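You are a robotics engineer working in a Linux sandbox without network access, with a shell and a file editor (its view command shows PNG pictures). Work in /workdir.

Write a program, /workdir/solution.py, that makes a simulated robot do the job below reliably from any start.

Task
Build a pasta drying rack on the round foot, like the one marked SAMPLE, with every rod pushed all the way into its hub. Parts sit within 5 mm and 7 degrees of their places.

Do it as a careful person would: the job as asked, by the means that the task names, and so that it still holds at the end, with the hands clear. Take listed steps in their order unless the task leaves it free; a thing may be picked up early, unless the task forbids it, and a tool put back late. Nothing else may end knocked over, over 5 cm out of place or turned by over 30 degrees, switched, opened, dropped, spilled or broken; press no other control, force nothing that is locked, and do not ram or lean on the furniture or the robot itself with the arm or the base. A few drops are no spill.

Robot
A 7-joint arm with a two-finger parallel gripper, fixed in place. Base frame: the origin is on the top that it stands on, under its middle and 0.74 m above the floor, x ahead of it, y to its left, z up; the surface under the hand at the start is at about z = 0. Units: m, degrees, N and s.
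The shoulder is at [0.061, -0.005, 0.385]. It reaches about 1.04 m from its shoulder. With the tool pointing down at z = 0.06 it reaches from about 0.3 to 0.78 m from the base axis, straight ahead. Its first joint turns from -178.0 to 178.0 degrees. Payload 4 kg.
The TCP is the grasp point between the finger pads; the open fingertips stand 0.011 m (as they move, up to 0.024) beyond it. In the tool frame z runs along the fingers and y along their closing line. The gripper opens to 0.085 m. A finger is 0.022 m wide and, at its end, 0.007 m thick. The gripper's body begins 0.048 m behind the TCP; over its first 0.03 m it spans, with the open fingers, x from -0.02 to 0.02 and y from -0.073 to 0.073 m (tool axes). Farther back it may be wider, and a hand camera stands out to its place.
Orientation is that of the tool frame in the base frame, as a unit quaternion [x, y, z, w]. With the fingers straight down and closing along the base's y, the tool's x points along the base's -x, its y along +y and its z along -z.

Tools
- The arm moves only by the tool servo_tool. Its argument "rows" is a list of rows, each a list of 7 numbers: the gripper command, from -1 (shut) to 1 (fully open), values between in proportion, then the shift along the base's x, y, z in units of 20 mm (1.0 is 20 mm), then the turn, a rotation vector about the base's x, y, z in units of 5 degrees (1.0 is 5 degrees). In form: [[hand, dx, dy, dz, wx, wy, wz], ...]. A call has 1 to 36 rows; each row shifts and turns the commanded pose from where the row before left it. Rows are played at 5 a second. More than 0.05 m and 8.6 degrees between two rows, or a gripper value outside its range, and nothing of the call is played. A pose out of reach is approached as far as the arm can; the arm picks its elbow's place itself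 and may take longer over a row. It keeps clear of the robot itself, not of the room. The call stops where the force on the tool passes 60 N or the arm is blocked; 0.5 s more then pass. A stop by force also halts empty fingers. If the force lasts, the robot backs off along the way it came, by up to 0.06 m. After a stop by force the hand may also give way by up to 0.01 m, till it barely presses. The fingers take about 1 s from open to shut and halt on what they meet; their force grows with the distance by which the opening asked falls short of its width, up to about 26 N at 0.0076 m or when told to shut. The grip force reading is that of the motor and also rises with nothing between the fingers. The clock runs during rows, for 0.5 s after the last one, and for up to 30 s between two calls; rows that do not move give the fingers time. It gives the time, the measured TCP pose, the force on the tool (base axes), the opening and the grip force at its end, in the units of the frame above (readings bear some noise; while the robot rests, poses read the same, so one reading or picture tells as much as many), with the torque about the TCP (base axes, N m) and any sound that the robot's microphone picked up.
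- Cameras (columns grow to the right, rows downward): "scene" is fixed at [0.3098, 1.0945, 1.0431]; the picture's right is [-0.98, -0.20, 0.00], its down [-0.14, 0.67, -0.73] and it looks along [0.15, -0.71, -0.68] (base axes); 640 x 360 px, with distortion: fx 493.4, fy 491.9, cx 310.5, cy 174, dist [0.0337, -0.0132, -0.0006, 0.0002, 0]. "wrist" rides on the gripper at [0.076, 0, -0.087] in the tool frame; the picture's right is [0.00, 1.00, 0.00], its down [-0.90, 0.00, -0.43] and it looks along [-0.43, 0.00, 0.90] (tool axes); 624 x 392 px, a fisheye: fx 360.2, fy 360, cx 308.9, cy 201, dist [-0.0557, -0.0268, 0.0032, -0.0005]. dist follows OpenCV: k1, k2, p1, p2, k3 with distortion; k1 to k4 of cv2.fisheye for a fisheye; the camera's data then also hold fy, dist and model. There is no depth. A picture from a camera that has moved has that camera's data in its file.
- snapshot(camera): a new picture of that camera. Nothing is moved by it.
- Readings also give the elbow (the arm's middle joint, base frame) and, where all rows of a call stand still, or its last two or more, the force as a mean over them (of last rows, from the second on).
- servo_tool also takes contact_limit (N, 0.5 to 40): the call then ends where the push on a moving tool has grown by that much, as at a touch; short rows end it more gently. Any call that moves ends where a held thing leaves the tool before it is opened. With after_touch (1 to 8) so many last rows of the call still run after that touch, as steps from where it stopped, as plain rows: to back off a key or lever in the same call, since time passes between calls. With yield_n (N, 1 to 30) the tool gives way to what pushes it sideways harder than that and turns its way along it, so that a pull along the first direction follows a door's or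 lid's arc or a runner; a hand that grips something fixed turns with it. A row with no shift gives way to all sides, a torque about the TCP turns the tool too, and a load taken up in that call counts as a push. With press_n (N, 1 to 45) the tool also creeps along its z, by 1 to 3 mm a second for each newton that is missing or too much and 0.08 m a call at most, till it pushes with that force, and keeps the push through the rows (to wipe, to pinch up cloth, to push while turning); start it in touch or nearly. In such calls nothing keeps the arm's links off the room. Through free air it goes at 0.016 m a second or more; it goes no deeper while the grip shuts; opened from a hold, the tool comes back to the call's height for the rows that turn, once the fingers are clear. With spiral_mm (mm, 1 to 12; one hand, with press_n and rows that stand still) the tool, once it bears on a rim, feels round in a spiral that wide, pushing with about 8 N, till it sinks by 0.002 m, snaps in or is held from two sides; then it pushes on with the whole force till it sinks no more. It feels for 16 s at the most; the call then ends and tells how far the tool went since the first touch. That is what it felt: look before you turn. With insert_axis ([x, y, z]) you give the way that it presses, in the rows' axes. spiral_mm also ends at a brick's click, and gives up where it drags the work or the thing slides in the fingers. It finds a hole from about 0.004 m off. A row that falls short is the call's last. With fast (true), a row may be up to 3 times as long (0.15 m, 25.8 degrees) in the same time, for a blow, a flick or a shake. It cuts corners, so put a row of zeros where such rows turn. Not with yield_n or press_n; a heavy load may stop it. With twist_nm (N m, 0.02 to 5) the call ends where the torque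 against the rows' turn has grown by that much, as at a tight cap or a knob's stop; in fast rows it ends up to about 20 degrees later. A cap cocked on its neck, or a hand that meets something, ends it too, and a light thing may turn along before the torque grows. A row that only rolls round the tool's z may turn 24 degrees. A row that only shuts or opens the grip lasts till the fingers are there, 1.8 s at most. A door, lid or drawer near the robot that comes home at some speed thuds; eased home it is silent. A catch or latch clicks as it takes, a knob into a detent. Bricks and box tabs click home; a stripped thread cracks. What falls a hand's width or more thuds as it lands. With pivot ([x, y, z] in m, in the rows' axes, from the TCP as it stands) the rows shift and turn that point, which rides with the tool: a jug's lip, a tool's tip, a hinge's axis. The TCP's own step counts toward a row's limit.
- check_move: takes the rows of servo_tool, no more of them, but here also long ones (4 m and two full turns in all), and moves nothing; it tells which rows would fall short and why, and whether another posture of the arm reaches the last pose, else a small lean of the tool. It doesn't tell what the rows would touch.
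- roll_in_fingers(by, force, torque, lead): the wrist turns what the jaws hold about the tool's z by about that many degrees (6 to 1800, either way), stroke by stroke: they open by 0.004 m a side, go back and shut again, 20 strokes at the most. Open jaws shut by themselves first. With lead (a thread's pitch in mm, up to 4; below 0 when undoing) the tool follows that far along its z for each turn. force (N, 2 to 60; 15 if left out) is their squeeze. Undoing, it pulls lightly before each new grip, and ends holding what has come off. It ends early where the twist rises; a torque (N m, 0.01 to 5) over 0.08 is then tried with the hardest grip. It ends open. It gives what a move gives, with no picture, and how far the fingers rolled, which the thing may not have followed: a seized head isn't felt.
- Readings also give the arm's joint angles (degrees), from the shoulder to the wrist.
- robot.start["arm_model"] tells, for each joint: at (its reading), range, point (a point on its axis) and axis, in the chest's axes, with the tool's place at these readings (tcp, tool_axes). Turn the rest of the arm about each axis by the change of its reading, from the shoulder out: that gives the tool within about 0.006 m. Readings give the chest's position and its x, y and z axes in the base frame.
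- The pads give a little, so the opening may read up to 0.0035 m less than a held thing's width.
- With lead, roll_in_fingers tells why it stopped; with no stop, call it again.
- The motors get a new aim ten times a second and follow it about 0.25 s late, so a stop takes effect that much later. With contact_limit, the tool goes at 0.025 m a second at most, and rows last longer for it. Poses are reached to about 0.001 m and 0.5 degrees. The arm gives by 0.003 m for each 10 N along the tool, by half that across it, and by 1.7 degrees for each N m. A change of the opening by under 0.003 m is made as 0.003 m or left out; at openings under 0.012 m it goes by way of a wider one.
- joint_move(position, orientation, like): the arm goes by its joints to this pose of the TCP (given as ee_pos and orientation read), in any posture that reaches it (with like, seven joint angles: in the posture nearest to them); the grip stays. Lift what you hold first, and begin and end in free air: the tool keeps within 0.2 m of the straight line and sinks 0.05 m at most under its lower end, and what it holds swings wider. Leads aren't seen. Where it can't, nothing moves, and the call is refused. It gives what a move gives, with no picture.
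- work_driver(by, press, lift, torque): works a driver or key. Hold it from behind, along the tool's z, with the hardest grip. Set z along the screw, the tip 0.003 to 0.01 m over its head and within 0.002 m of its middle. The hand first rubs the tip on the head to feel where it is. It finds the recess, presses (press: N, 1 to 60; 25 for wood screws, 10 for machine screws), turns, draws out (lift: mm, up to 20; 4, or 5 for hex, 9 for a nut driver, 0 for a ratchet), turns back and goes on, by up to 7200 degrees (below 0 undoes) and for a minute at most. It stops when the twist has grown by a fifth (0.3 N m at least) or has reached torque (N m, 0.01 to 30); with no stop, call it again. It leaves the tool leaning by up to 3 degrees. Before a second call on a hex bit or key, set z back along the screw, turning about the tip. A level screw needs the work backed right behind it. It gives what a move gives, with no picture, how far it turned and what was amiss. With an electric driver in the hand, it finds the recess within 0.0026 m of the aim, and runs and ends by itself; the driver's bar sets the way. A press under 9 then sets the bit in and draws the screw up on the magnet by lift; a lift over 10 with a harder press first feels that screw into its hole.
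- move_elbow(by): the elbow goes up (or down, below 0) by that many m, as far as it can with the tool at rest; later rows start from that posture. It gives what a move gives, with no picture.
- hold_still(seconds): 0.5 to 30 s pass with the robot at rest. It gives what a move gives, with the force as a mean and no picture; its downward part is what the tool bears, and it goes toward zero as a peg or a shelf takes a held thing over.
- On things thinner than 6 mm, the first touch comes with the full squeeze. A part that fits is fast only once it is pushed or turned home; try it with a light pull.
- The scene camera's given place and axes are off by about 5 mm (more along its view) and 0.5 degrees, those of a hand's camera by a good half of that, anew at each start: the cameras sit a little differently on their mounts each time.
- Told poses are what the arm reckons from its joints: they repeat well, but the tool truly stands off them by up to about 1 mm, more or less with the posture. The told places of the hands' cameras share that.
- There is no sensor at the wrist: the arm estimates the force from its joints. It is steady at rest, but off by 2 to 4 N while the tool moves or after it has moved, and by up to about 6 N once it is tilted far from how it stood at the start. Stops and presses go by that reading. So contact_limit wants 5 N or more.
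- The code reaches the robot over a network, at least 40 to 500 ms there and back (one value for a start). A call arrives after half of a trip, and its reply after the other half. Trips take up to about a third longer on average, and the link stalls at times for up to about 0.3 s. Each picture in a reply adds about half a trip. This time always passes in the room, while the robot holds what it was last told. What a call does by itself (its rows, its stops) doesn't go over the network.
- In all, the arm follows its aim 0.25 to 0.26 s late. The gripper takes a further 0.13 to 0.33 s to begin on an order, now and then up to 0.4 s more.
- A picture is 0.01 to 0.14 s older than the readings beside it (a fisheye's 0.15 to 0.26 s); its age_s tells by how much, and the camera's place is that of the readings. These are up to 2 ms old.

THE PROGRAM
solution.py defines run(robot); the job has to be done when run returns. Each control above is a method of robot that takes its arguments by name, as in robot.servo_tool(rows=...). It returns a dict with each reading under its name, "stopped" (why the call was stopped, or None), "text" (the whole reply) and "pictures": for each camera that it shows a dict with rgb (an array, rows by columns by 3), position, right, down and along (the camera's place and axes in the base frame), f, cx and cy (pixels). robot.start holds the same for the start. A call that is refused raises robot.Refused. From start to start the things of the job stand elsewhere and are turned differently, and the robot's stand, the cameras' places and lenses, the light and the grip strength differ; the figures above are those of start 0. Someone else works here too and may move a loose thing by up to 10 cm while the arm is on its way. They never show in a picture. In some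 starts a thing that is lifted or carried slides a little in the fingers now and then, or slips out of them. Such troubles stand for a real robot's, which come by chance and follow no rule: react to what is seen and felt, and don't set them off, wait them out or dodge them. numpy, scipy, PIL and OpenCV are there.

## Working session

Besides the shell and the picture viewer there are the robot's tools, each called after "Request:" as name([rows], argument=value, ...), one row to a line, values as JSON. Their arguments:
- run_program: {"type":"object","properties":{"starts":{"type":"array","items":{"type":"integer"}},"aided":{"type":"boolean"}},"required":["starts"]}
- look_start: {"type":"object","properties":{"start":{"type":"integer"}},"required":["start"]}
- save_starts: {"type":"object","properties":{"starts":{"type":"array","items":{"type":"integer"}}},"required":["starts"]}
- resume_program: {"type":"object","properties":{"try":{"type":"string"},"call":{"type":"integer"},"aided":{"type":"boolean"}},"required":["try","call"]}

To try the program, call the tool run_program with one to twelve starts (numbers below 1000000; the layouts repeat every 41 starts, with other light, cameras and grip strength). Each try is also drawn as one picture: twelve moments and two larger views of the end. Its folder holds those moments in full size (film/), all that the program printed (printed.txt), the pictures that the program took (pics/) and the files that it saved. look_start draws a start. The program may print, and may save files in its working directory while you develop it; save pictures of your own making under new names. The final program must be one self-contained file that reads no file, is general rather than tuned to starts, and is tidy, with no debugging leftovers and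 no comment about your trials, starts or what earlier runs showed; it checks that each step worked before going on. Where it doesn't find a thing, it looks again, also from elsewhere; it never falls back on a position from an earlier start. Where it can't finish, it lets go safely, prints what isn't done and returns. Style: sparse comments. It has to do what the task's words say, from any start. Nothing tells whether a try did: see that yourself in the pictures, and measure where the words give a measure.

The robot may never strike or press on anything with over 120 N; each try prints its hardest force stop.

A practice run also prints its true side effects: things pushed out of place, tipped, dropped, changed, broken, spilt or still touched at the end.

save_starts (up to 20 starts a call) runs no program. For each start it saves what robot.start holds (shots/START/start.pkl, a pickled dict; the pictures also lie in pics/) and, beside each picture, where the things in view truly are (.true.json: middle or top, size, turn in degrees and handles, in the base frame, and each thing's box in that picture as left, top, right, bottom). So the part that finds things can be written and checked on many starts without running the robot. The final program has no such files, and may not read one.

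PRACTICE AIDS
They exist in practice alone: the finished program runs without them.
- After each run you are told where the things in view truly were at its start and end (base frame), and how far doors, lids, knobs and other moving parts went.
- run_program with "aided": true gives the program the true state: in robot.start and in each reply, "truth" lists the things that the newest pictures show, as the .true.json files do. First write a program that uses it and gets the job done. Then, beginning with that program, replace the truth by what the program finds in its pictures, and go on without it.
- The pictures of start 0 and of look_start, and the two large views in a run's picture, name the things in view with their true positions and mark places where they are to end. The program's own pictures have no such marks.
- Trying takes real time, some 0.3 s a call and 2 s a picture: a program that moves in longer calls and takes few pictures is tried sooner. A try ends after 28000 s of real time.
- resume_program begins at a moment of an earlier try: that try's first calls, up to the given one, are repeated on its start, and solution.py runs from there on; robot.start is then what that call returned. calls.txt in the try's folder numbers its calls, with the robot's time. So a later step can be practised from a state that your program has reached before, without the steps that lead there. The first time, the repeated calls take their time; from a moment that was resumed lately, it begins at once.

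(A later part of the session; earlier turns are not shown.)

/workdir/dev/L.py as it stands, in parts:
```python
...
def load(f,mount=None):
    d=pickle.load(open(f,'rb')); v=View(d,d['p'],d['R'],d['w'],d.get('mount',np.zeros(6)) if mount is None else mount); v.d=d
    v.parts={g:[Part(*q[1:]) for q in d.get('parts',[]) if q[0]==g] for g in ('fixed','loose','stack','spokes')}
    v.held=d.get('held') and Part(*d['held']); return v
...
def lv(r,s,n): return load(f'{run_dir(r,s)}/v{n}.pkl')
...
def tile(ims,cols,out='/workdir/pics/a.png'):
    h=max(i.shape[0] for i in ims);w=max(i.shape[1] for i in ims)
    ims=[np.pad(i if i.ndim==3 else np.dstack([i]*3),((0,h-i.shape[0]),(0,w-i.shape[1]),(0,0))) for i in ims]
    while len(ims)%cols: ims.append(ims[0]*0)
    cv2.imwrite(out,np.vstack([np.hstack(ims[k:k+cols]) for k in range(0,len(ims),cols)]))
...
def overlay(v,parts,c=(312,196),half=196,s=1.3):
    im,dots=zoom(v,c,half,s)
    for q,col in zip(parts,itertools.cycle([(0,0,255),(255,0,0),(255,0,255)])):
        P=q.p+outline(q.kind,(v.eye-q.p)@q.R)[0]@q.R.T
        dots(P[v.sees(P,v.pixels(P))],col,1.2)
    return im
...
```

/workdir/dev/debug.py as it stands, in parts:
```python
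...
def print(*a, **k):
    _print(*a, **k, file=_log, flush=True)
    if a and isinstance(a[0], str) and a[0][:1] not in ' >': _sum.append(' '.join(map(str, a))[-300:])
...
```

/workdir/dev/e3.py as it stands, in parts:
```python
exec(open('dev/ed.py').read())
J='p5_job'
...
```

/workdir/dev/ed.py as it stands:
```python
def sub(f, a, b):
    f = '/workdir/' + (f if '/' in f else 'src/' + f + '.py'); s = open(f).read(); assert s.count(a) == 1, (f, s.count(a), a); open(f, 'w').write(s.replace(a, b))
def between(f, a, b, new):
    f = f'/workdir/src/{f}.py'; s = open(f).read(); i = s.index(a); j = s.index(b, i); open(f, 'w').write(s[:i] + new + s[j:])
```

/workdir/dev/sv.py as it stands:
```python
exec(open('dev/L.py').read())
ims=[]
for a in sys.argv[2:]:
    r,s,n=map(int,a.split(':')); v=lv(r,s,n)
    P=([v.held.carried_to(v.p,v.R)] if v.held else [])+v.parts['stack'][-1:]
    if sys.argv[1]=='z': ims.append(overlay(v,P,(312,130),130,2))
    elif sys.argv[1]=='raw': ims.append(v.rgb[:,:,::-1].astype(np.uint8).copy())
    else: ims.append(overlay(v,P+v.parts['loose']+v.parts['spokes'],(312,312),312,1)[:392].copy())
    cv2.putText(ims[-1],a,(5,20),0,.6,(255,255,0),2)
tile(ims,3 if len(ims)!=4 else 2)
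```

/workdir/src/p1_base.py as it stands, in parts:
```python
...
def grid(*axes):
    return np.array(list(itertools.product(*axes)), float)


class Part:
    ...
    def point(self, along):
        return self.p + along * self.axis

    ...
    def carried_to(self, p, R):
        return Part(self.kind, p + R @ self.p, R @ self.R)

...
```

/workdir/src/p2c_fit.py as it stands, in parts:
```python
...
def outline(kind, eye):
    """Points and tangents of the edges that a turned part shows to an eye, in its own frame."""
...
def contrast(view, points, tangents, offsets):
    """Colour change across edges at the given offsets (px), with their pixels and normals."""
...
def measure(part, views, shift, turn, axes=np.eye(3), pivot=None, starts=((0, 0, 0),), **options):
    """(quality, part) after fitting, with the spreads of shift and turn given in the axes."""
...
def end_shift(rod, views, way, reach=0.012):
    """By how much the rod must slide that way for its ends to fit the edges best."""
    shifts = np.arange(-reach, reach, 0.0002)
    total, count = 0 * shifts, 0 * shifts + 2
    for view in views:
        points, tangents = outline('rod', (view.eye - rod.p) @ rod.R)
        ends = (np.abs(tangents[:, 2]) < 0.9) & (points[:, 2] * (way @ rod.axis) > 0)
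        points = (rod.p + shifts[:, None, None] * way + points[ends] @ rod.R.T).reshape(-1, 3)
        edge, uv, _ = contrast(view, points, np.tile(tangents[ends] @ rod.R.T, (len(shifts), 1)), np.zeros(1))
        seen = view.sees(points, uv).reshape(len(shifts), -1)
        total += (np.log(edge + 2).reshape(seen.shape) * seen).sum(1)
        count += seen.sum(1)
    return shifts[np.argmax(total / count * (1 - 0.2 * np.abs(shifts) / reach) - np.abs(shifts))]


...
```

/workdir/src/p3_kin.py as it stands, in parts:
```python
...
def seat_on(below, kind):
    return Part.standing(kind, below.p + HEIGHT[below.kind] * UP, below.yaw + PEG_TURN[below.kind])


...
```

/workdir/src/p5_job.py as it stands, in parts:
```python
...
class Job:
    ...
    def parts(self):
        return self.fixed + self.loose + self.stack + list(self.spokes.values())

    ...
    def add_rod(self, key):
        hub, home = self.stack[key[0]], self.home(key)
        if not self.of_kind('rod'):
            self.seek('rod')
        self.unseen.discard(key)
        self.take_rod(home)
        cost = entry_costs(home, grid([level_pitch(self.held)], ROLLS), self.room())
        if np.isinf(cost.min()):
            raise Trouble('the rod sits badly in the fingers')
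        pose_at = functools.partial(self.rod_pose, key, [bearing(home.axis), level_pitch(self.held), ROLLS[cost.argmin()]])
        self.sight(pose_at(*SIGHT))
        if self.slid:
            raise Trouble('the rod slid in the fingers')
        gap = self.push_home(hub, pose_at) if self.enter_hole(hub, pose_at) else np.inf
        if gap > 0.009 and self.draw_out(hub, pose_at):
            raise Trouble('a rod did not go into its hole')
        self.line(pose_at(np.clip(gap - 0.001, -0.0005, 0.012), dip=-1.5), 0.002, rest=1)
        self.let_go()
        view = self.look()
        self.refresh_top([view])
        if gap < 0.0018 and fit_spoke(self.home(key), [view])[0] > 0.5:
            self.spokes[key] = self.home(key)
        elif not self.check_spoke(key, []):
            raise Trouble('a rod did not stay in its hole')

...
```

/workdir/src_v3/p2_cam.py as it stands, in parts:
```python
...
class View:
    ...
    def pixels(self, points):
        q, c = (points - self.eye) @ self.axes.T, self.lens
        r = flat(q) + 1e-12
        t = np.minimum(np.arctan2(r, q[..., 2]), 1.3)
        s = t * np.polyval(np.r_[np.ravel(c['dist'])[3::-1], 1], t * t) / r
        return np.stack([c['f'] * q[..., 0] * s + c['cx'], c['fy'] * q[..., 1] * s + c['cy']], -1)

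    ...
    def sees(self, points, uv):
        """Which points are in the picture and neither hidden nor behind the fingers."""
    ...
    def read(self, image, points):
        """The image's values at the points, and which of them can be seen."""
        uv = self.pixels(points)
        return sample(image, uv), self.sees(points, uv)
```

```bash
cd /workdir && cp -r src src_v4 && cat > dev/t3.py <<'E'
exec(open('dev/L.py').read())
G=pickle.load(open('dev/G.pkl','rb'))
def prof(rod, views, way, reach=0.012):
    shifts = np.arange(-reach, reach, 0.0002)
    total, count = 0 * shifts, 0 * shifts + 2
    for view in views:
        points, tangents = outline('rod', (view.eye - rod.p) @ rod.R)
        ends = (np.abs(tangents[:, 2]) < 0.9) & (points[:, 2] * (way @ rod.axis) > 0)
        points = (rod.p + shifts[:, None, None] * way + points[ends] @ rod.R.T).reshape(-1, 3)
        edge, uv, _ = contrast(view, points, np.tile(tangents[ends] @ rod.R.T, (len(shifts), 1)), np.zeros(1))
        seen = view.sees(points, uv).reshape(len(shifts), -1)
        total += (np.log(edge + 2).reshape(seen.shape) * seen).sum(1)
        count += seen.sum(1)
    return shifts,total/count
def old(s,e): return s[np.argmax(e*(1-0.2*np.abs(s)/0.012)-np.abs(s))]
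def new(s,e,k=0.7):
    inner=np.maximum.accumulate(np.pad(e,(10,0),'edge'))[:-10]
    return s[np.argmax(e*(1-0.2*np.abs(s)/0.012)-k*inner-np.abs(s))]
from multiprocessing import Pool
def f(c):
    out=[]
    for n in c['v']:
        v=load(f"{c['d']}/v{n}.pkl")
        if not v.held: continue
        part=v.held.carried_to(v.p,v.R)
        found = measure(part, [v], [0.003, 0.0004, 0], [0, 0.3, 0.5], v.R, v.p + 0.014 * v.R[:, 2])[1]
        s,e=prof(found,[v],found.axis); out.append((c['d'],n,old(s,e)*1e3,new(s,e)*1e3,e.max()))
    return out
R=sum(Pool(8).map(f,G),[]); print(len(R))
for r in R:
    if abs(r[2]-r[3])>0.3 or abs(r[3])>1.5: print(r[0],r[1],np.round(r[2:],1))
E
nproc; timeout 550 python dev/t3.py
```

```text
2
702
runs/037_start11 36 [-8.  -8.   3.4]
runs/037_start11 37 [ 0.  -2.   3.5]
runs/037_start11 52 [ 0.  -1.6  3.3]
runs/037_start11 58 [-7.  -7.   3.3]
runs/037_start11 90 [ 1.2 -0.6  2.8]
runs/037_start11 97 [2.  0.  2.7]
runs/037_start11 144 [11.2 11.2  3. ]
runs/037_start11 177 [ 0.  -1.8  2.7]
runs/037_start15 40 [ 0.  -0.4  3.1]
runs/037_start4 32 [ 0.  -1.8  2.6]
runs/037_start4 60 [ 0.  -1.8  2.7]
runs/037_start4 94 [ 0.  -0.4  3.3]
runs/037_start8 90 [ 0.  -1.4  3.1]
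runs/037_start8 123 [-4.2 -4.4  3. ]
runs/038_start16 51 [ 0.  -0.4  3.1]
runs/038_start17 38 [ 0.  -0.4  3.2]
runs/038_start17 107 [ 0.  -0.4  3.4]
runs/038_start19 60 [ 0.  -0.4  3.2]
runs/038_start19 139 [ 0.  -0.4  2.7]
runs/038_start21 77 [ 0.  -0.4  3.2]
runs/038_start22 132 [-1.6 -1.8  2.8]
runs/038_start23 76 [ 0.  -1.8  2.4]
runs/038_start23 83 [ 0.  -2.2  2.3]
runs/038_start23 92 [ 0.  -1.8  3.1]
runs/038_start23 107 [ 0.  -1.8  3.1]
runs/047_start20 154 [ 0.  -0.4  2.7]
runs/047_start27 50 [-2.8 -2.8  3.2]
runs/047_start27 82 [-1.8 -2.   3. ]
runs/047_start27 95 [-2.8 -3.   3.4]
runs/047_start27 102 [-1.8 -1.8  2.7]
runs/047_start27 124 [-2.4 -2.4  3.2]
runs/047_start28 51 [ 0.  -0.4  3.1]
runs/047_start28 67 [ 0.  -0.4  3.3]
runs/047_start28 85 [ 0.  -0.4  3.3]
runs/047_start28 117 [ 0.  -0.4  2.9]
runs/047_start29 31 [ 0.  -0.4  3.2]
runs/047_start29 51 [ 0.  -0.4  3.1]
runs/047_start31 45 [ 0.  -1.8  2.7]
runs/047_start31 84 [ 0.  -0.4  3.3]
runs/048_start17 35 [ 0.  -0.4  3.3]
runs/048_start24 38 [-4.4 -4.6  3.1]
runs/048_start24 94 [ 0.  -1.8  3.2]
runs/048_start32 119 [ 0.  -0.4  3.3]
runs/048_start33 51 [-3.4 -3.4  2.7]
runs/048_start35 59 [10.4 -0.4  3.5]
runs/048_start35 90 [ 0.  -0.4  3.1]
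runs/048_start36 56 [ 0.  -1.6  3.1]
runs/048_start36 69 [-0.2 -2.4  2.8]
runs/048_start36 81 [ 0.  -2.4  2.4]
runs/048_start36 86 [ 0.  -2.   2.8]
runs/048_start36 99 [1.8 0.  2.8]
runs/048_start36 120 [ 0.  -1.6  3. ]
runs/048_start36 127 [ 0.  -1.8  2.7]
runs/048_start4 32 [ 0.  -1.8  2.6]
runs/048_start4 60 [-0.2 -1.8  2.5]
runs/048_start71 32 [-1.6 -1.6  2.5]
runs/048_start71 80 [-0.2 -1.8  2.5]
runs/048_start71 90 [ 0.  -0.4  3.2]
```

```bash
cd /workdir && sed -i 's/k=0.7/k=0.5/; s/(10,0),.edge.))\[:-10\]/(22,0),"edge"))[:-22]/' dev/t3.py && grep -n "inner=" dev/t3.py && sed -i 's/Pool(8)/Pool(2)/' dev/t3.py && timeout 550 python dev/t3.py
```

```text
17:    inner=np.maximum.accumulate(np.pad(e,(22,0),"edge"))[:-22]
702
runs/037_start11 36 [-8.  -8.   3.4]
runs/037_start11 58 [-7.  -7.   3.3]
runs/037_start11 97 [2.  2.  2.7]
runs/037_start11 144 [11.2 11.2  3. ]
runs/037_start15 99 [1.6 1.6 3.2]
runs/037_start8 123 [-4.2 -4.2  3. ]
runs/038_start22 132 [-1.6 -1.6  2.8]
runs/047_start27 50 [-2.8 -2.8  3.2]
runs/047_start27 82 [-1.8 -1.8  3. ]
runs/047_start27 95 [-2.8 -2.8  3.4]
runs/047_start27 102 [-1.8 -1.8  2.7]
runs/047_start27 124 [-2.4 -2.4  3.2]
runs/048_start24 38 [-4.4 -4.4  3.1]
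runs/048_start33 51 [-3.4 -3.4  2.7]
runs/048_start35 59 [10.4  0.   3.5]
runs/048_start36 69 [-0.2 -2.4  2.8]
runs/048_start36 81 [ 0.  -2.4  2.4]
runs/048_start36 99 [1.8 1.8 2.8]
runs/048_start71 32 [-1.6 -1.6  2.5]
```

```bash
cd /workdir && cat > dev/t4.py <<'E'
exec(open('dev/t3.py').read().split('from multi')[0])
ims=[]
for a in ((48,35,59),(48,36,69),(48,36,81),(48,36,99)):
    v=lv(*a); part=v.held.carried_to(v.p,v.R)
    found = measure(part, [v], [0.003, 0.0004, 0], [0, 0.3, 0.5], v.R, v.p + 0.014 * v.R[:, 2])[1]
    s,e=prof(found,[v],found.axis); print(a,e[::3].round(1),[round(new(s,e,k)*1e3,1) for k in (0,.15,.25,.35,.5)])
    ims.append(overlay(v,[found],v.pixels(found.point(.08)),50,3))
tile(ims,4)
E
python dev/t4.py
```

```text
(48, 35, 59) [1.2 1.2 1.3 1.3 1.2 1.3 1.2 1.2 1.2 1.3 1.3 1.2 1.2 1.2 1.1 1.3 1.4 2.5 2.4 2.5 2.9 2.1 1.2 1.3 1.3 1.2 1.3 1.6 1.4 1.4 1.4 1.3 1.3 1.4 1.5 1.5 2.5 3.4 3.  2. ] [np.float64(10.4), np.float64(0.0), np.float64(0.0), np.float64(0.0), np.float64(0.0)]
(48, 36, 69) [1.4 1.4 1.4 1.4 1.4 1.4 1.4 1.4 1.4 1.4 1.4 1.5 1.8 2.  1.7 2.  2.7 2.2 2.  2.5 2.6 1.6 1.7 1.7 1.6 1.7 1.5 1.3 1.3 1.2 1.2 1.2 1.1 1.1 1.  1.1 1.1 1.2 1.3 1.3] [np.float64(-0.2), np.float64(-0.2), np.float64(-0.2), np.float64(-0.2), np.float64(-2.4)]
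(48, 36, 81) [1.5 1.5 1.5 1.5 1.4 1.4 1.4 1.5 1.5 1.5 1.7 1.9 1.7 1.7 2.  2.  2.4 2.  1.4 2.  2.4 1.8 1.3 1.5 1.8 1.8 1.5 1.4 1.5 1.5 1.6 1.7 1.5 1.6 1.4 1.3 1.3 1.2 1.2 1.1] [np.float64(0.0), np.float64(0.0), np.float64(0.0), np.float64(-2.4), np.float64(-2.4)]
(48, 36, 99) [1.4 1.4 1.4 1.4 1.4 1.4 1.4 1.4 1.4 1.4 1.3 1.4 1.4 1.4 1.4 1.4 1.5 1.8 1.9 1.9 2.6 2.1 2.2 2.8 1.9 1.8 1.5 1.5 1.4 1.4 1.3 1.2 1.1 1.1 1.1 1.2 1.2 1.2 1.1 1.2] [np.float64(1.8), np.float64(1.8), np.float64(1.8), np.float64(1.8), np.float64(1.8)]
```

View /workdir/pics/a.png

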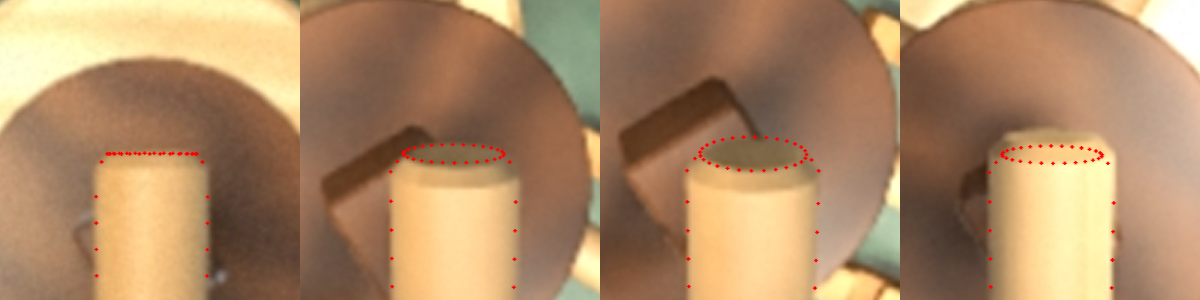

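```bash
cd /workdir && cat > dev/e1.py <<'E'
exec(open('dev/ed.py').read())
sub('p2c_fit','''    return shifts[np.argmax(total / count * (1 - 0.2 * np.abs(shifts) / reach) - np.abs(shifts))]
''','''    edges = total / count
    # An edge that lies well beyond another one is likely to belong to the background.
    earlier = np.maximum.accumulate(np.pad(edges, (22, 0), 'edge'))[:-22]
    return shifts[np.argmax(edges * (1 - 0.2 * np.abs(shifts) / reach) - earlier / 4 - np.abs(shifts))]
''')
sub('p5_job','''        if gap < 0.0018 and fit_spoke''','''        if -0.0008 < gap < 0.0018 and fit_spoke''')
E
python dev/e1.py; cat dev/knob2.py; for r in 37 38 47 48; do python dev/knob2.py $r; done 2>&1 | cut -c1-260
```

```text
import sys,glob,re
for d in sorted(sum([glob.glob(f'runs/{int(a):03d}_start*') for a in sys.argv[1:]],[])):
    L=open(d+'/log.txt').read(); i=L.find('> add_part knob')
    if i<0: continue
    out=[]; pk=[]
    for l in L[i:].split('\n'):
        m=re.search(r'play (\w+) (\w+).*miss \[(.*?)\] pose \[(.*?)\] F \[(.*?)\]',l)
        if m: pk.append('%.1f'%(float(m.group(3).split()[2])-2)+('(%s)'%m.group(5).split()[2] if m.group(2)=='None' or float(m.group(5).split()[2])>14 else '')); pitch=m.group(4).split()[1]; continue
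        if len(pk)>1 or (pk and out[-1:]==['P']): out.append(f'[{len(pk)}p{float(pitch):.0f}: '+' '.join(pk[-4:])+']')
        pk=[]
        if l.startswith('> press'): out.append('P')
        if l.startswith('> straighten'): out.append('S')
        m=re.match(r'\s+m \[v\d+\] q(\S+) knob\[(.*?)\]',l)
        if m and 305<float(m.group(2).split()[2])<335: out.append('q%s:%.1f'%(m.group(1)[:3],float(m.group(2).split()[2])-312.5))
    print(d[5:],*out[:14])
037_start11 [12p-36: 13.2 12.3 6.0 7.2(17.5)] q0.9:-0.5 q0.9:-0.3 S q0.8:-0.9 P [2p0: 20.0(33.3) -23.7(-0.4)] q0.8:-0.8
037_start12 [10p-22: 13.8 13.2 7.0 7.7(22.5)] q0.8:-0.6 q0.8:-0.8 S q0.9:-0.3 P [2p0: 18.8(39.3) -22.4] q0.9:-0.7
037_start15 [14p-15: 12.3 11.9 3.0(9.1) 6.4(13.6)] q0.9:-0.8 q1.0:-1.4 S q0.9:-0.2 P [2p0: 19.4(33.4) -21.7(-3.2)] q0.8:-0.5
037_start4 [23p-45: 14.0 14.5 14.4 14.4] [25p-45: 14.6 14.1 14.4 13.6(28.7)] q0.5:6.5 q0.5:6.4 S q0.4:0.1 q0.3:-2.1
037_start7 [3p-8: 12.6 8.2 8.3(18.6)] q1.0:3.3 S q0.9:5.6 P [2p0: 13.3(23.2) -16.0(-1.4)] q0.9:-1.2
037_start8 [13p-8: 12.7 11.9 8.7 7.1(17.9)] q1.0:-0.3 q1.0:-0.6 S q0.9:-0.1 P [1p0: 21.1] q0.9:0.5
038_start16 [16p-22: 16.1 15.7 9.4 10.7(24.5)] q0.9:-0.2 S q0.7:-0.1 P [1p0: 19.8(37.8)] q0.8:0.0
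038_start17 [14p0: 12.8 12.1 8.6 8.2(16.0)] q1.0:2.5 S q0.6:2.4 P [2p0: 17.6(28.3) -18.3] q0.6:-2.6
038_start19 [21p-22: 13.6 11.9 6.6 8.2(15.2)] q0.9:-0.1 q0.9:0.1 S q0.9:1.1 P [1p0: 17.9(31.5)] q0.9:-0.2
038_start21 [15p-0: 12.7 12.2 5.8 7.3(15.0)] q0.8:-0.5 q0.8:-0.4 S q0.9:1.3 P [1p0: 18.2(29.1)] q0.9:0.5
038_start22 [25p23: 14.7 14.5 5.1(9.8) 8.1(13.2)] q0.9:1.3 q0.9:0.2 S q1.0:1.0 P [2p0: 18.7(25.8) -15.5] q1.0:-0.1
038_start23 [4p-21: 13.8 13.5 5.5 8.5(16.7)] q0.9:0.8 q0.9:0.5 S q0.9:1.1 P [1p0: 18.4(32.2)] q0.8:-0.2
047_start20 [13p-15: 12.4 12.2 9.2 7.9(22.1)] q1.0:2.3 S q1.0:4.9 P [1p0: 14.9(30.9)] q0.9:-0.1
047_start25 [14p-15: 12.8 12.7 9.1 8.5(21.2)] q0.8:1.1 q0.8:0.8 S q0.9:0.4 P [1p0: 18.7(36.8)] q0.9:-0.4
047_start26 [7p0: 13.0 12.3 5.9 6.9(18.8)] q1.0:-0.2 q0.9:-0.6 S q1.0:0.3 P [1p0: 19.4(37.6)] q0.9:0.4
047_start27 [25p-22: 14.2 14.4 3.4(12.8) 7.1(20.4)] q0.9:0.2 q0.9:-0.4 S q1.0:-0.2 P [1p0: 19.5(35.2)] q1.0:0.0
047_start28 [15p-0: 12.3 11.8 8.5 8.1(24.1)] q1.0:1.1 q1.0:0.1 S q0.9:2.3 P [2p0: 17.6(35.4) -18.5] q0.9:0.7
047_start29 [25p-23: 12.9 14.2 12.4 11.1(23.3)] q1.0:2.6 q1.0:2.6 S q0.9:3.3 P [1p0: 16.1(32.3)] q0.8:-0.1
047_start31 [23p-23: 11.8 11.3 3.5(9.9) 6.3(16.0)] q0.9:-1.1 q0.9:-1.5 S q0.8:1.2 P [1p0: 17.8(32.7)] q0.8:-0.1
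048_start17 [14p-0: 12.6 12.2 8.3 8.5(17.4)] q1.0:3.1 S q0.9:5.2 P [2p0: 14.4(24.8) -21.3] q0.9:0.4
048_start24 [24p-15: 13.6 13.6 13.6 13.8] [16p-15: 12.5 12.2 8.0 11.2(19.5)] q1.0:2.8 q1.0:2.8 S q0.9:3.6 P [1p0: 14.9(25.8)] q0.9:-0.4
048_start32 [22p-0: 12.8 11.9 7.4 8.1(15.0)] q0.9:1.1 q0.9:0.1 S q0.9:1.5 P [1p0: 17.1(28.4)] q0.9:-0.3
048_start33 [5p-24: 12.8 11.4 2.9(10.9) 7.3(18.3)] q0.9:-0.7 q0.9:-0.9 S q0.9:1.1 P [1p0: 18.1(35.7)] q0.9:-0.2
048_start35 [8p0: 13.4 12.9 9.1 9.5(19.8)] q1.0:1.1 q1.0:1.0 S q0.9:1.1 P [1p0: 18.3(30.4)] q0.9:0.1
048_start36 [3p-8: 12.6 4.4(12.7) 7.4(17.7)] q1.0:-0.7 q0.9:-0.7 S q0.9:0.1 P [1p0: 19.2(37.1)] q0.9:-0.2
048_start4 [24p-8: 12.7 12.1 11.4 12.6(26.1)] q1.0:7.2 S q0.4:0.1 q0.3:0.3
048_start71 [21p-15: 14.0 12.6 8.6 12.1(20.9)] q1.0:4.0 q1.0:4.3 S q0.9:3.9 P [1p0: 15.8(25.0)] q1.0:0.6
```

```bash
cd /workdir && awk '/add_part knob/{f=1} f' runs/048_start4/log.txt | grep -v '^    play False' | head -40 | cut -c1-200
```

```text
> add_part knob t=809
> shift knob[388.1  21.8  -0. ]y-0.0 [0.16 0.45 0.  ] t=809
      m [v119] q1.00 knob[387.   22.4  -0. ]y-0.0 d[-1.1  0.6  0. ] tilt 0.0
    play True None miss [-0.1  0.1 -0.3] pose [-26.1 -45.    0. ] F [0.8, -1.8, 0.3] 
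  pick knob[387.   22.4  -0. ]y-0.0 f -> None w=0.0313 pose=[  0.395   0.019   0.029 -26.089 -45.      0.   ] q=[2.0, 71.1, 18.1, 83.7, -28.6, 75.7, 4.6] knob[13.9  0.  26.5]y-0.2 ax[-0.707  0.002 -0.
      m [v120] q1.00 knob[403.6  14.1  71.7]y-26.1 ax[ 0.013 -0.009  1.   ] d[-0.3  0.3  0.1] tilt 1.0
      m [v120] q1.00 knob[403.9  13.9  71.7]y-26.1 d[-0.   0.1  0. ] tilt 0.2
  feel v120 -> True knob[13.8 -0.1 26.6]y-0.2 ax[-0.705  0.002 -0.709] lp=-44.8
Setback: found no way to set the knob down.
> recover t=831
> put_away t=831
Setback: found no way to set the knob down.
> recover t=831
> put_away t=831
      m [v123] q1.00 knob[219.9 345.8  58.8]y20.4 ax[0.019 0.001 1.   ] d[-0.1  0.1  0.2] tilt 1.2
      m [v123] q1.00 knob[220.  345.8  58.6]y20.4 ax[ 0.003 -0.005  1.   ] d[-0.1  0.1 -0. ] tilt 0.2
  feel v123 -> True knob[13.8 -0.2 26.6]y-0.2 ax[-0.703  0.002 -0.711] lp=-44.7
    play True None miss [-0.1 -0.   1.2] pose [ 20.1 -44.7   0. ] F [-0.7, -0.8, 7.4] 
  let_go -> knob[219.7 344.9   0.2]y20.5 ax[ 0.007 -0.001  1.   ] pose=[  0.275   0.365   0.077  20.12  -44.657   0.   ] q=[48.8, 69.9, 5.4, 67.9, -22.4, 85.4, -14.1]
      m [v124] q1.00 knob[220.3 345.1   0. ]y0.0 d[0.3 0.1 0. ] tilt 0.0
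> check_rack t=904
      m [v125,v126] q0.70 hub[487.2 166.9 266.5]y100.4 d[ 0.3  0.3 -0. ] tilt 0.0
      m [v125,v126] q0.60 foot[487.1 167.2  -0. ]y40.3 d[-0.1  0.3  0. ] tilt 0.0
    fit_spoke rod[554.4 223.7 203.5]y-139.8 [v125,v126] -> [1.0000,rod[553.3 224.8 200.3]y-138.5] (array([-0.75, -0.66,  0.05]), np.float64(-0.1))
    fit_spoke rod[419.9 110.1 203.5]y40.2 [v125,v126] -> [1.0000,rod[418.5 112.  200.3]y38.3] (array([0.78, 0.62, 0.05]), np.float64(-0.1))
    fit_spoke rod[430.4 234.1 203.5]y-49.8 [v125,v126] -> [0.8367,rod[432.5 235.8 200.3]y-52.0] (array([ 0.61, -0.79,  0.05]), np.float64(-0.1))
    fit_spoke rod[544.   99.7 203.5]y130.2 [v125,v126] -> [1.0000,rod[542.4  99.2 200.4]y128.9] (array([-0.63,  0.78,  0.04]), np.float64(-0.7))
    fit_spoke rod[516.9 249.7 249.5]y-109.7 [v125,v126] -> [1.0000,rod[518.  249.2 246.3]y-110.8] (array([-0.35, -0.93,  0.05]), np.float64(-0.1))
    fit_spoke rod[457.4  84.1 249.5]y70.3 [v125,v126] -> [1.0000,rod[456.5  84.3 246.3]y69.5] (array([0.35, 0.94, 0.05]), np.float64(0.1))
    fit_spoke rod[404.3 196.6 249.5]y-19.7 [v125,v126] -> [1.0000,rod[403.3 193.3 246.3]y-16.9] (array([ 0.96, -0.29,  0.05]), np.float64(-0.2))
    fit_spoke rod[570.  137.2 249.5]y160.3 [v125,v126] -> [1.0000,rod[570.6 139.1 246.3]y162.0] (array([-0.95,  0.31,  0.05]), np.float64(-0.1))
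    fit_spoke rod[471.3 253.4 295.5]y-79.6 [v125,v126] -> [0.0000,rod[471.3 253.4 292.3]y-79.6] (array([ 0.18, -0.98,  0.05]), np.float64(-0.1))
      m [v127,v128] q0.73 hub[487.7 166.8 266.5]y100.4 d[ 0.6 -0.1 -0. ] tilt 0.0
    fit_spoke rod[471.9 253.4 295.5]y-79.6 [v127,v128] -> [0.6667,rod[472.  253.1 292.4]y-79.7] (array([ 0.18, -0.98,  0.04]), np.float64(-0.3))
    fit_spoke rod[503.6  80.3 295.5]y100.4 [v125,v126] -> [1.0000,rod[502.8  80.2 292.3]y99.7] (array([-0.17,  0.98,  0.05]), np.float64(-0.1))
    fit_spoke rod[401.2 150.9 295.5]y10.4 [v125,v126] -> [1.0000,rod[399.2 151.2 291.9]y9.9] (array([0.98, 0.17, 0.05]), np.float64(1.9))
    fit_spoke rod[574.3 182.7 295.5]y-169.6 [v125,v126] -> [1.0000,rod[574.  182.9 292.4]y-169.4] (array([-0.98, -0.18,  0.04]), np.float64(-0.3))
> add_part knob t=927
      m [v129] q1.00 knob[221.2 345.    0. ]y0.0 d[ 0.8 -0.1  0. ] tilt 0.0
    play True None miss [0.5 0.4 0.4] pose [35.  -7.5  0. ] F [-0.3, -2.4, 1.2] 
```

```bash
cd /workdir && awk '/add_part knob t=927/{f=1} f' runs/048_start4/log.txt | head -44 | sed 's/play False.*miss/pf/' | cut -c1-150; python dev/sv.py z 48:4:131 48:4:132 48:4:133; python - <<'E'
import pickle
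for n in (129,130,131): print(pickle.load(open(f'/workdir/runs/048_start4/v{n}.pkl','rb'))['call'])
E
```

```text
> add_part knob t=927
      m [v129] q1.00 knob[221.2 345.    0. ]y0.0 d[ 0.8 -0.1  0. ] tilt 0.0
    play True None miss [0.5 0.4 0.4] pose [35.  -7.5  0. ] F [-0.3, -2.4, 1.2] 
  pick knob[221.2 345.    0. ]y0.0 f -> None w=0.032 pose=[ 0.222  0.346  0.032 34.963 -7.5    0.   ] q=[61.6, 52.4, -0.3, 111.8, -8.2, 22.9, -19.3] k
      m [v130] q0.87 knob[223.9 346.5  74.6]y34.9 d[-0.3 -0.1  0.1] tilt 0.2
      m [v130] q0.91 knob[223.9 346.5  74.5]y34.9 d[-0.3 -0.1  0. ] tilt 0.0
  feel v130 -> True knob[ 1.7 -0.1 32.5]y-0.2 ax[-0.132  0.002 -0.991] lp=-7.6
      m [v131] q0.91 knob[520.2 129.1 358. ]y130.3 ax[0.002 0.005 1.   ] d[ 0.1 -0.   0. ] tilt 0.1
      m [v131] q0.91 knob[520.2 129.1 358. ]y130.3 ax[0.002 0.004 1.   ] d[ 0.1 -0.   0. ] tilt 0.0
  feel v131 -> True knob[ 1.6 -0.1 32.5]y-0.2 ax[-0.132  0.002 -0.991] lp=-7.6
      m [v131] q0.88 hub[486.5 166.9 266.5]y100.4 d[-1.2  0.1  0. ] tilt 0.0
    pf [ 0.8  0.4 14.7] pose [86.4 -7.6  0. ] F [0.2, -0.5, 1.5] [25.5, 25.4, -0.4, 83.2, 6.7, 75.2, 58.5]
    pf [ 0.  -0.6 14. ] pose [90.4 -7.6  0. ] F [0.3, -0.9, 2.3] [25.3, 25.0, -1.4, 84.0, 7.9, 74.3, 61.3]
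    pf [-0.1  0.6 14.6] pose [94.4 -7.6  0. ] F [1.4, 1.2, 0.7] [24.7, 24.9, -2.5, 84.1, 8.4, 74.3, 64.8]
    pf [ 0.7 -0.1 15.2] pose [98.4 -7.6  0. ] F [1.2, 1.1, 4.2] [24.0, 24.4, -3.6, 84.9, 9.2, 73.3, 68.5]
    pf [ 0.   0.5 16. ] pose [102.4  -7.6   0. ] F [-1.1, 0.5, 2.4] [23.5, 24.0, -4.6, 85.5, 9.7, 72.7, 71.4]
    pf [ 0.7  0.5 16. ] pose [106.4  -7.6   0. ] F [1.4, 0.4, 2.8] [22.6, 23.7, -5.8, 85.9, 10.1, 72.1, 75.4]
    pf [-0.1  0.  15.9] pose [110.4  -7.6   0. ] F [0.8, -1.2, 3.5] [22.2, 23.4, -6.7, 86.4, 10.9, 71.7, 78.5]
    pf [-0.1 -0.4 16. ] pose [114.4  -7.6   0. ] F [0.1, 0.0, 1.6] [21.2, 22.9, -7.9, 87.3, 11.2, 70.6, 82.3]
    pf [ 0.   0.6 15.9] pose [118.4  -7.6   0. ] F [-0.8, -0.6, 1.8] [20.7, 23.1, -8.9, 87.1, 11.8, 70.9, 85.5]
    pf [-0.1 -0.6 15.8] pose [122.4  -7.6   0. ] F [1.3, 0.0, 0.7] [19.6, 22.2, -9.9, 88.5, 12.0, 69.2, 89.1]
    pf [ 0.1  0.5 16. ] pose [126.4  -7.6   0. ] F [1.6, -0.4, 3.1] [19.1, 22.2, -11.1, 88.6, 12.7, 69.1, 92.9]
    pf [ 0.5 -0.  15.9] pose [130.4  -7.6   0. ] F [3.0, -0.5, 2.5] [18.3, 21.7, -12.0, 89.6, 13.2, 68.0, 96.1]
    pf [ 0.1  0.1 15.9] pose [134.4  -7.6   0. ] F [0.5, 0.6, 1.2] [17.1, 21.5, -13.1, 89.9, 13.0, 67.5, 100.1]
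    pf [ 0.1  0.5 15.6] pose [138.4  -7.6   0. ] F [0.4, -1.2, 4.3] [16.1, 21.5, -14.3, 90.1, 13.3, 67.2, 104.4]
    pf [ 0.4 -0.4 15.8] pose [142.4  -7.6   0. ] F [-1.6, -0.1, 2.1] [15.0, 20.7, -15.3, 91.3, 13.4, 65.7, 107.7]
    pf [-0.4  0.4 15.6] pose [146.4  -7.6   0. ] F [-0.3, -0.6, 4.0] [14.5, 20.9, -16.4, 91.2, 14.0, 66.0, 111.4]
    pf [ 1.2 -0.3 16. ] pose [150.4  -7.6   0. ] F [-0.3, -1.0, 0.9] [13.0, 20.6, -17.5, 91.8, 13.8, 65.0, 115.8]
    pf [-0.8 -0.1 15.4] pose [154.4  -7.6   0. ] F [0.1, -1.3, 1.7] [12.2, 20.4, -18.6, 92.2, 14.1, 64.8, 119.4]
    pf [ 0.9  0.7 15.3] pose [158.4  -7.6   0. ] F [-0.9, -1.1, 2.5] [11.2, 20.3, -19.6, 92.6, 14.3, 64.0, 123.0]
    pf [ 0.3  0.4 15.1] pose [162.4  -7.6   0. ] F [-0.6, -0.9, 3.3] [9.6, 20.0, -20.9, 93.3, 13.8, 63.1, 127.8]
    pf [ 0.1 -0.1 14.7] pose [166.4  -7.6   0. ] F [-0.5, 0.3, 0.4] [8.5, 20.0, -22.0, 93.5, 13.9, 62.8, 131.8]
    pf [-0.3  0.2 14.1] pose [170.4  -7.6   0. ] F [-0.4, -1.5, 2.0] [7.8, 20.0, -22.9, 93.8, 14.2, 62.5, 135.1]
    pf [ 0.2  0.1 13.4] pose [174.4  -7.6   0. ] F [0.2, 0.3, 2.9] [6.2, 19.8, -24.2, 94.4, 14.0, 61.6, 139.9]
    pf [ 2.2  1.1 14.6] pose [174.4  -7.6   0. ] F [-1.9, -1.6, 26.1] [6.4, 20.2, -24.1, 95.2, 14.6, 59.9, 139.4]
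      m [v132] q1.00 knob[492.2 167.8 319.7]y174.9 ax[-0.015  0.     1.   ] d[ 3.2 -0.3  2.5] tilt 0.2
  feel v132 -> True knob[-1.9 -0.1 30.5]y-0.2 ax[-0.13   0.002 -0.992] lp=-7.4
> straighten t=1076
  let_go -> knob[487.7 167.3 320.8]y174.8 pose=[  0.472   0.169   0.419 174.396  -7.594   0.   ] q=[5.6, 16.0, -25.5, 87.4, 11.8, 72.3, 141.2]
      m [v133] q0.48 knob[486.5 167.6 312.6]y130.4 d[0.  0.7 0.1] tilt 0.0
Setback: the knob does not sit on its peg.
> recover t=1083
> on_rack knob[487.7 167.3 320.8]y174.8 t=1086
      m [v136] q0.36 knob[485.7 167.6 312.8]y130.4 d[-0.8  0.7  0.3] tilt 0.0
490
496
500
```

View /workdir/pics/a.png

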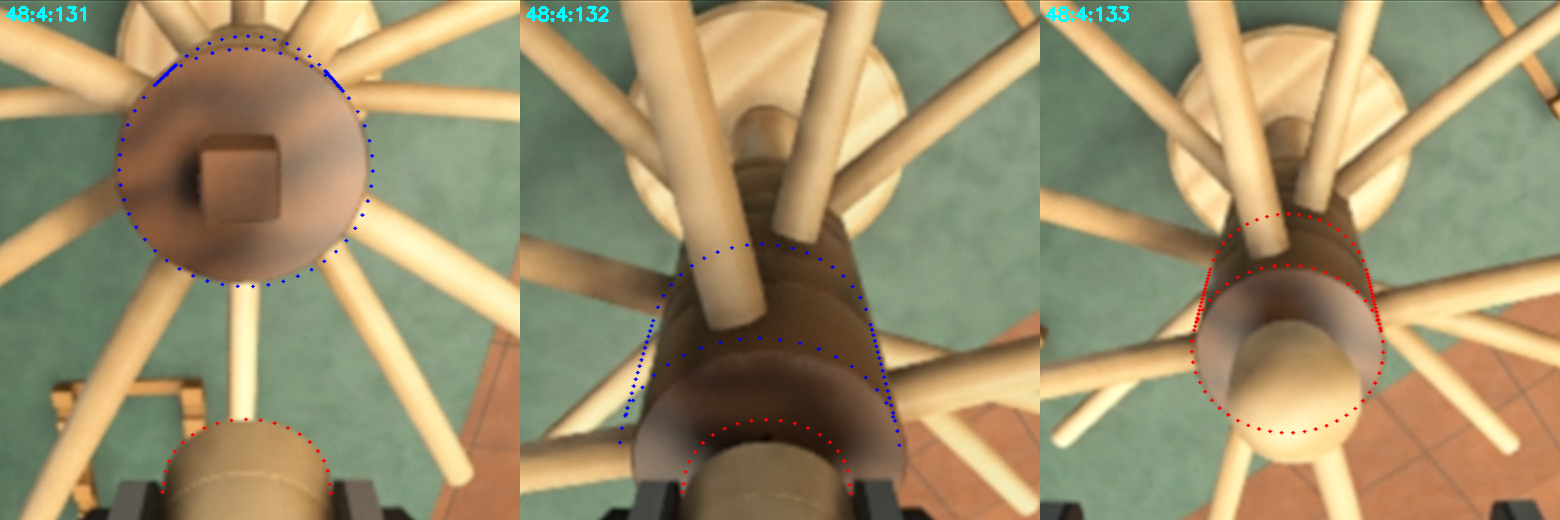

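```bash
cd /workdir && ls runs/048_start4 | grep -v pkl; awk '/add_part knob t=927/{f=1} f' runs/048_start4/log.txt | grep -v -E 'play|fit_spoke' | sed -n 10,60p | cut -c1-150; cat > dev/t5.py <<'E'
exec(open('dev/L.py').read())
V=[lv(48,4,n) for n in (133,136,137,138)]
seat=seat_on(V[0].parts['stack'][-1],'knob')
ims=[]
for vs in (V[:1],V[:2],V[2:],V):
    starts=[(0,0,0.012,a,b) for a,b in grid([0,-12,12],[0,-12,12])]
    q,f=measure(seat,vs,[0.003,0.003,0.01],[10,10,0],starts=starts); print(q,(f.p-seat.p)*1e3,f.axis)
for v in V: ims.append(overlay(v,[f],v.pixels(f.middle),60,3))
tile(ims,4)
E
python dev/t5.py
```

```text
calls.txt
film
film.png
log.txt
pics
printed.txt
solution.py
      m [v131] q0.88 hub[486.5 166.9 266.5]y100.4 d[-1.2  0.1  0. ] tilt 0.0
      m [v132] q1.00 knob[492.2 167.8 319.7]y174.9 ax[-0.015  0.     1.   ] d[ 3.2 -0.3  2.5] tilt 0.2
  feel v132 -> True knob[-1.9 -0.1 30.5]y-0.2 ax[-0.13   0.002 -0.992] lp=-7.4
> straighten t=1076
  let_go -> knob[487.7 167.3 320.8]y174.8 pose=[  0.472   0.169   0.419 174.396  -7.594   0.   ] q=[5.6, 16.0, -25.5, 87.4, 11.8, 72.3, 141.2]
      m [v133] q0.48 knob[486.5 167.6 312.6]y130.4 d[0.  0.7 0.1] tilt 0.0
Setback: the knob does not sit on its peg.
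> recover t=1083
> on_rack knob[487.7 167.3 320.8]y174.8 t=1086
      m [v136] q0.36 knob[485.7 167.6 312.8]y130.4 d[-0.8  0.7  0.3] tilt 0.0
> check_rack t=1092
      m [v137,v138] q0.72 hub[487.6 167.9 266.5]y100.4 d[ 1.1  1.  -0. ] tilt 0.0
      m [v137,v138] q0.60 foot[487.2 167.1  -0. ]y40.3 d[-0.4 -0.8 -0. ] tilt 0.0
      m [v139,v140] q0.57 hub[487.7 168.1 266.5]y100.4 d[ 0.1  0.2 -0. ] tilt 0.0
> seek knob [0.4877 0.1673 0.3408] t=1112
> identify knob [0.4877 0.1673 0.3408] t=1112
    fit_fallen knob [v141,v142] [0.4877 0.1673 0.    ] -> [0.3725,knob[538.9 124.7  41. ]y128.2] (array([ 0.79,  0.62, -0.03]), '')
> identify knob [ 0.022 -0.534  0.   ] t=1154
    elbow 0.021 [-13.4, 30.9, 47.4] [-26.2, 26.9, 26.6] None
    fit_fallen knob [v150,v151] [ 0.022 -0.534  0.   ] -> [0.2593,knob[  81.2 -419.5   30.3]y44.2] (array([ 0.7 , -0.72, -0.  ]), '')
> identify knob [ 0.3007 -0.3843  0.    ] t=1174
    fit_fallen knob [v152,v153] [ 0.3007 -0.3843  0.    ] -> [0.0000,None] 
> identify knob [ 0.2649 -0.4083  0.    ] t=1187
    fit_fallen knob [v154,v155] [ 0.2649 -0.4083  0.    ] -> [0.0000,None] 
> identify knob [ 0.3909 -0.3137  0.    ] t=1199
    elbow 0.019 [4.2, 66.6, 33.6] [-3.1, 64.3, 14.5] None
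    fit_fallen knob [v156,v157] [ 0.3909 -0.3137  0.    ] -> [0.0000,None] 
> identify knob [ 0.3565 -0.1988  0.    ] t=1216
    fit_fallen knob [v158,v159] [ 0.3565 -0.1988  0.    ] -> [0.0000,None] 
> identify knob [ 0.4876  0.1679 -0.    ] t=1231
    elbow 0.034 [-38.6, 37.2, -50.9] [-22.9, 29.8, -22.0] None
    elbow 0.016 [-10.2, 61.8, -26.1] [-3.6, 59.6, -7.6] None
    fit_fallen knob [v160,v161] [0.4876 0.1679 0.    ] -> [0.4198,knob[556.5 119.7  20.9]y-133.8] (array([-0.72,  0.69,  0.07]), '')
> identify knob [ 0.637 -0.151  0.018] t=1250
    fit_fallen knob [v162,v163] [ 0.637 -0.151  0.   ] -> [0.2174,knob[617.1 -68.1  27.4]y-59.7] (array([-0.86, -0.5 ,  0.02]), '')
> identify knob [0.379 0.416 0.018] t=1260
    fit_fallen knob [v164,v165] [0.379 0.416 0.   ] -> [0.5800,knob[511.8 527.   43.8]y-147.2] (array([-0.54,  0.84, -0.08]), '')
    fit_fallen knob [v166,v167] [0.501  0.5438 0.    ] -> [0.3600,knob[518.5 625.4  17.8]y-57.3] (array([-0.84, -0.54, -0.05]), '')
Setback: a knob was not found.
> recover t=1287
> check_rack t=1292
      m [v169,v170] q0.67 hub[487.9 168.  266.5]y100.4 d[ 0.3  0.2 -0. ] tilt 0.0
      m [v169,v170] q0.64 foot[487.1 167.2  -0. ]y40.3 d[-0.8 -0.9  0. ] tilt 0.0
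      m [v171,v172] q0.66 hub[487.8 168.  266.5]y100.4 d[-0.1 -0.1 -0. ] tilt 0.0
> add_part knob t=1315
> seek knob t=1315
> identify knob [ 0.0455 -0.147   0.    ] t=1342
    fit_fallen knob [v180,v181] [ 0.0455 -0.147   0.    ] -> [0.0000,None] 
> identify knob [ 0.3792 -0.3407  0.    ] t=1366
    elbow 0.037 [3.3, 70.2, 45.1] [-4.7, 66.2, 21.3] None
    fit_fallen knob [v182,v183] [ 0.3792 -0.3407  0.    ] -> [0.0000,None] 
0.6507936507936508 [-0.2041  0.6764  4.3482] [-0.0857  0.0432  0.9954]
0.7903225806451613 [-0.9607  0.6017  9.8748] [-0.228   0.0795  0.9704]
0.7777777777777778 [ 0.1111  0.6234 11.5191] [-0.2686  0.0941  0.9586]
0.896551724137931 [ 0.5294  0.5901 12.2289] [-0.3429  0.0902  0.935 ]
```

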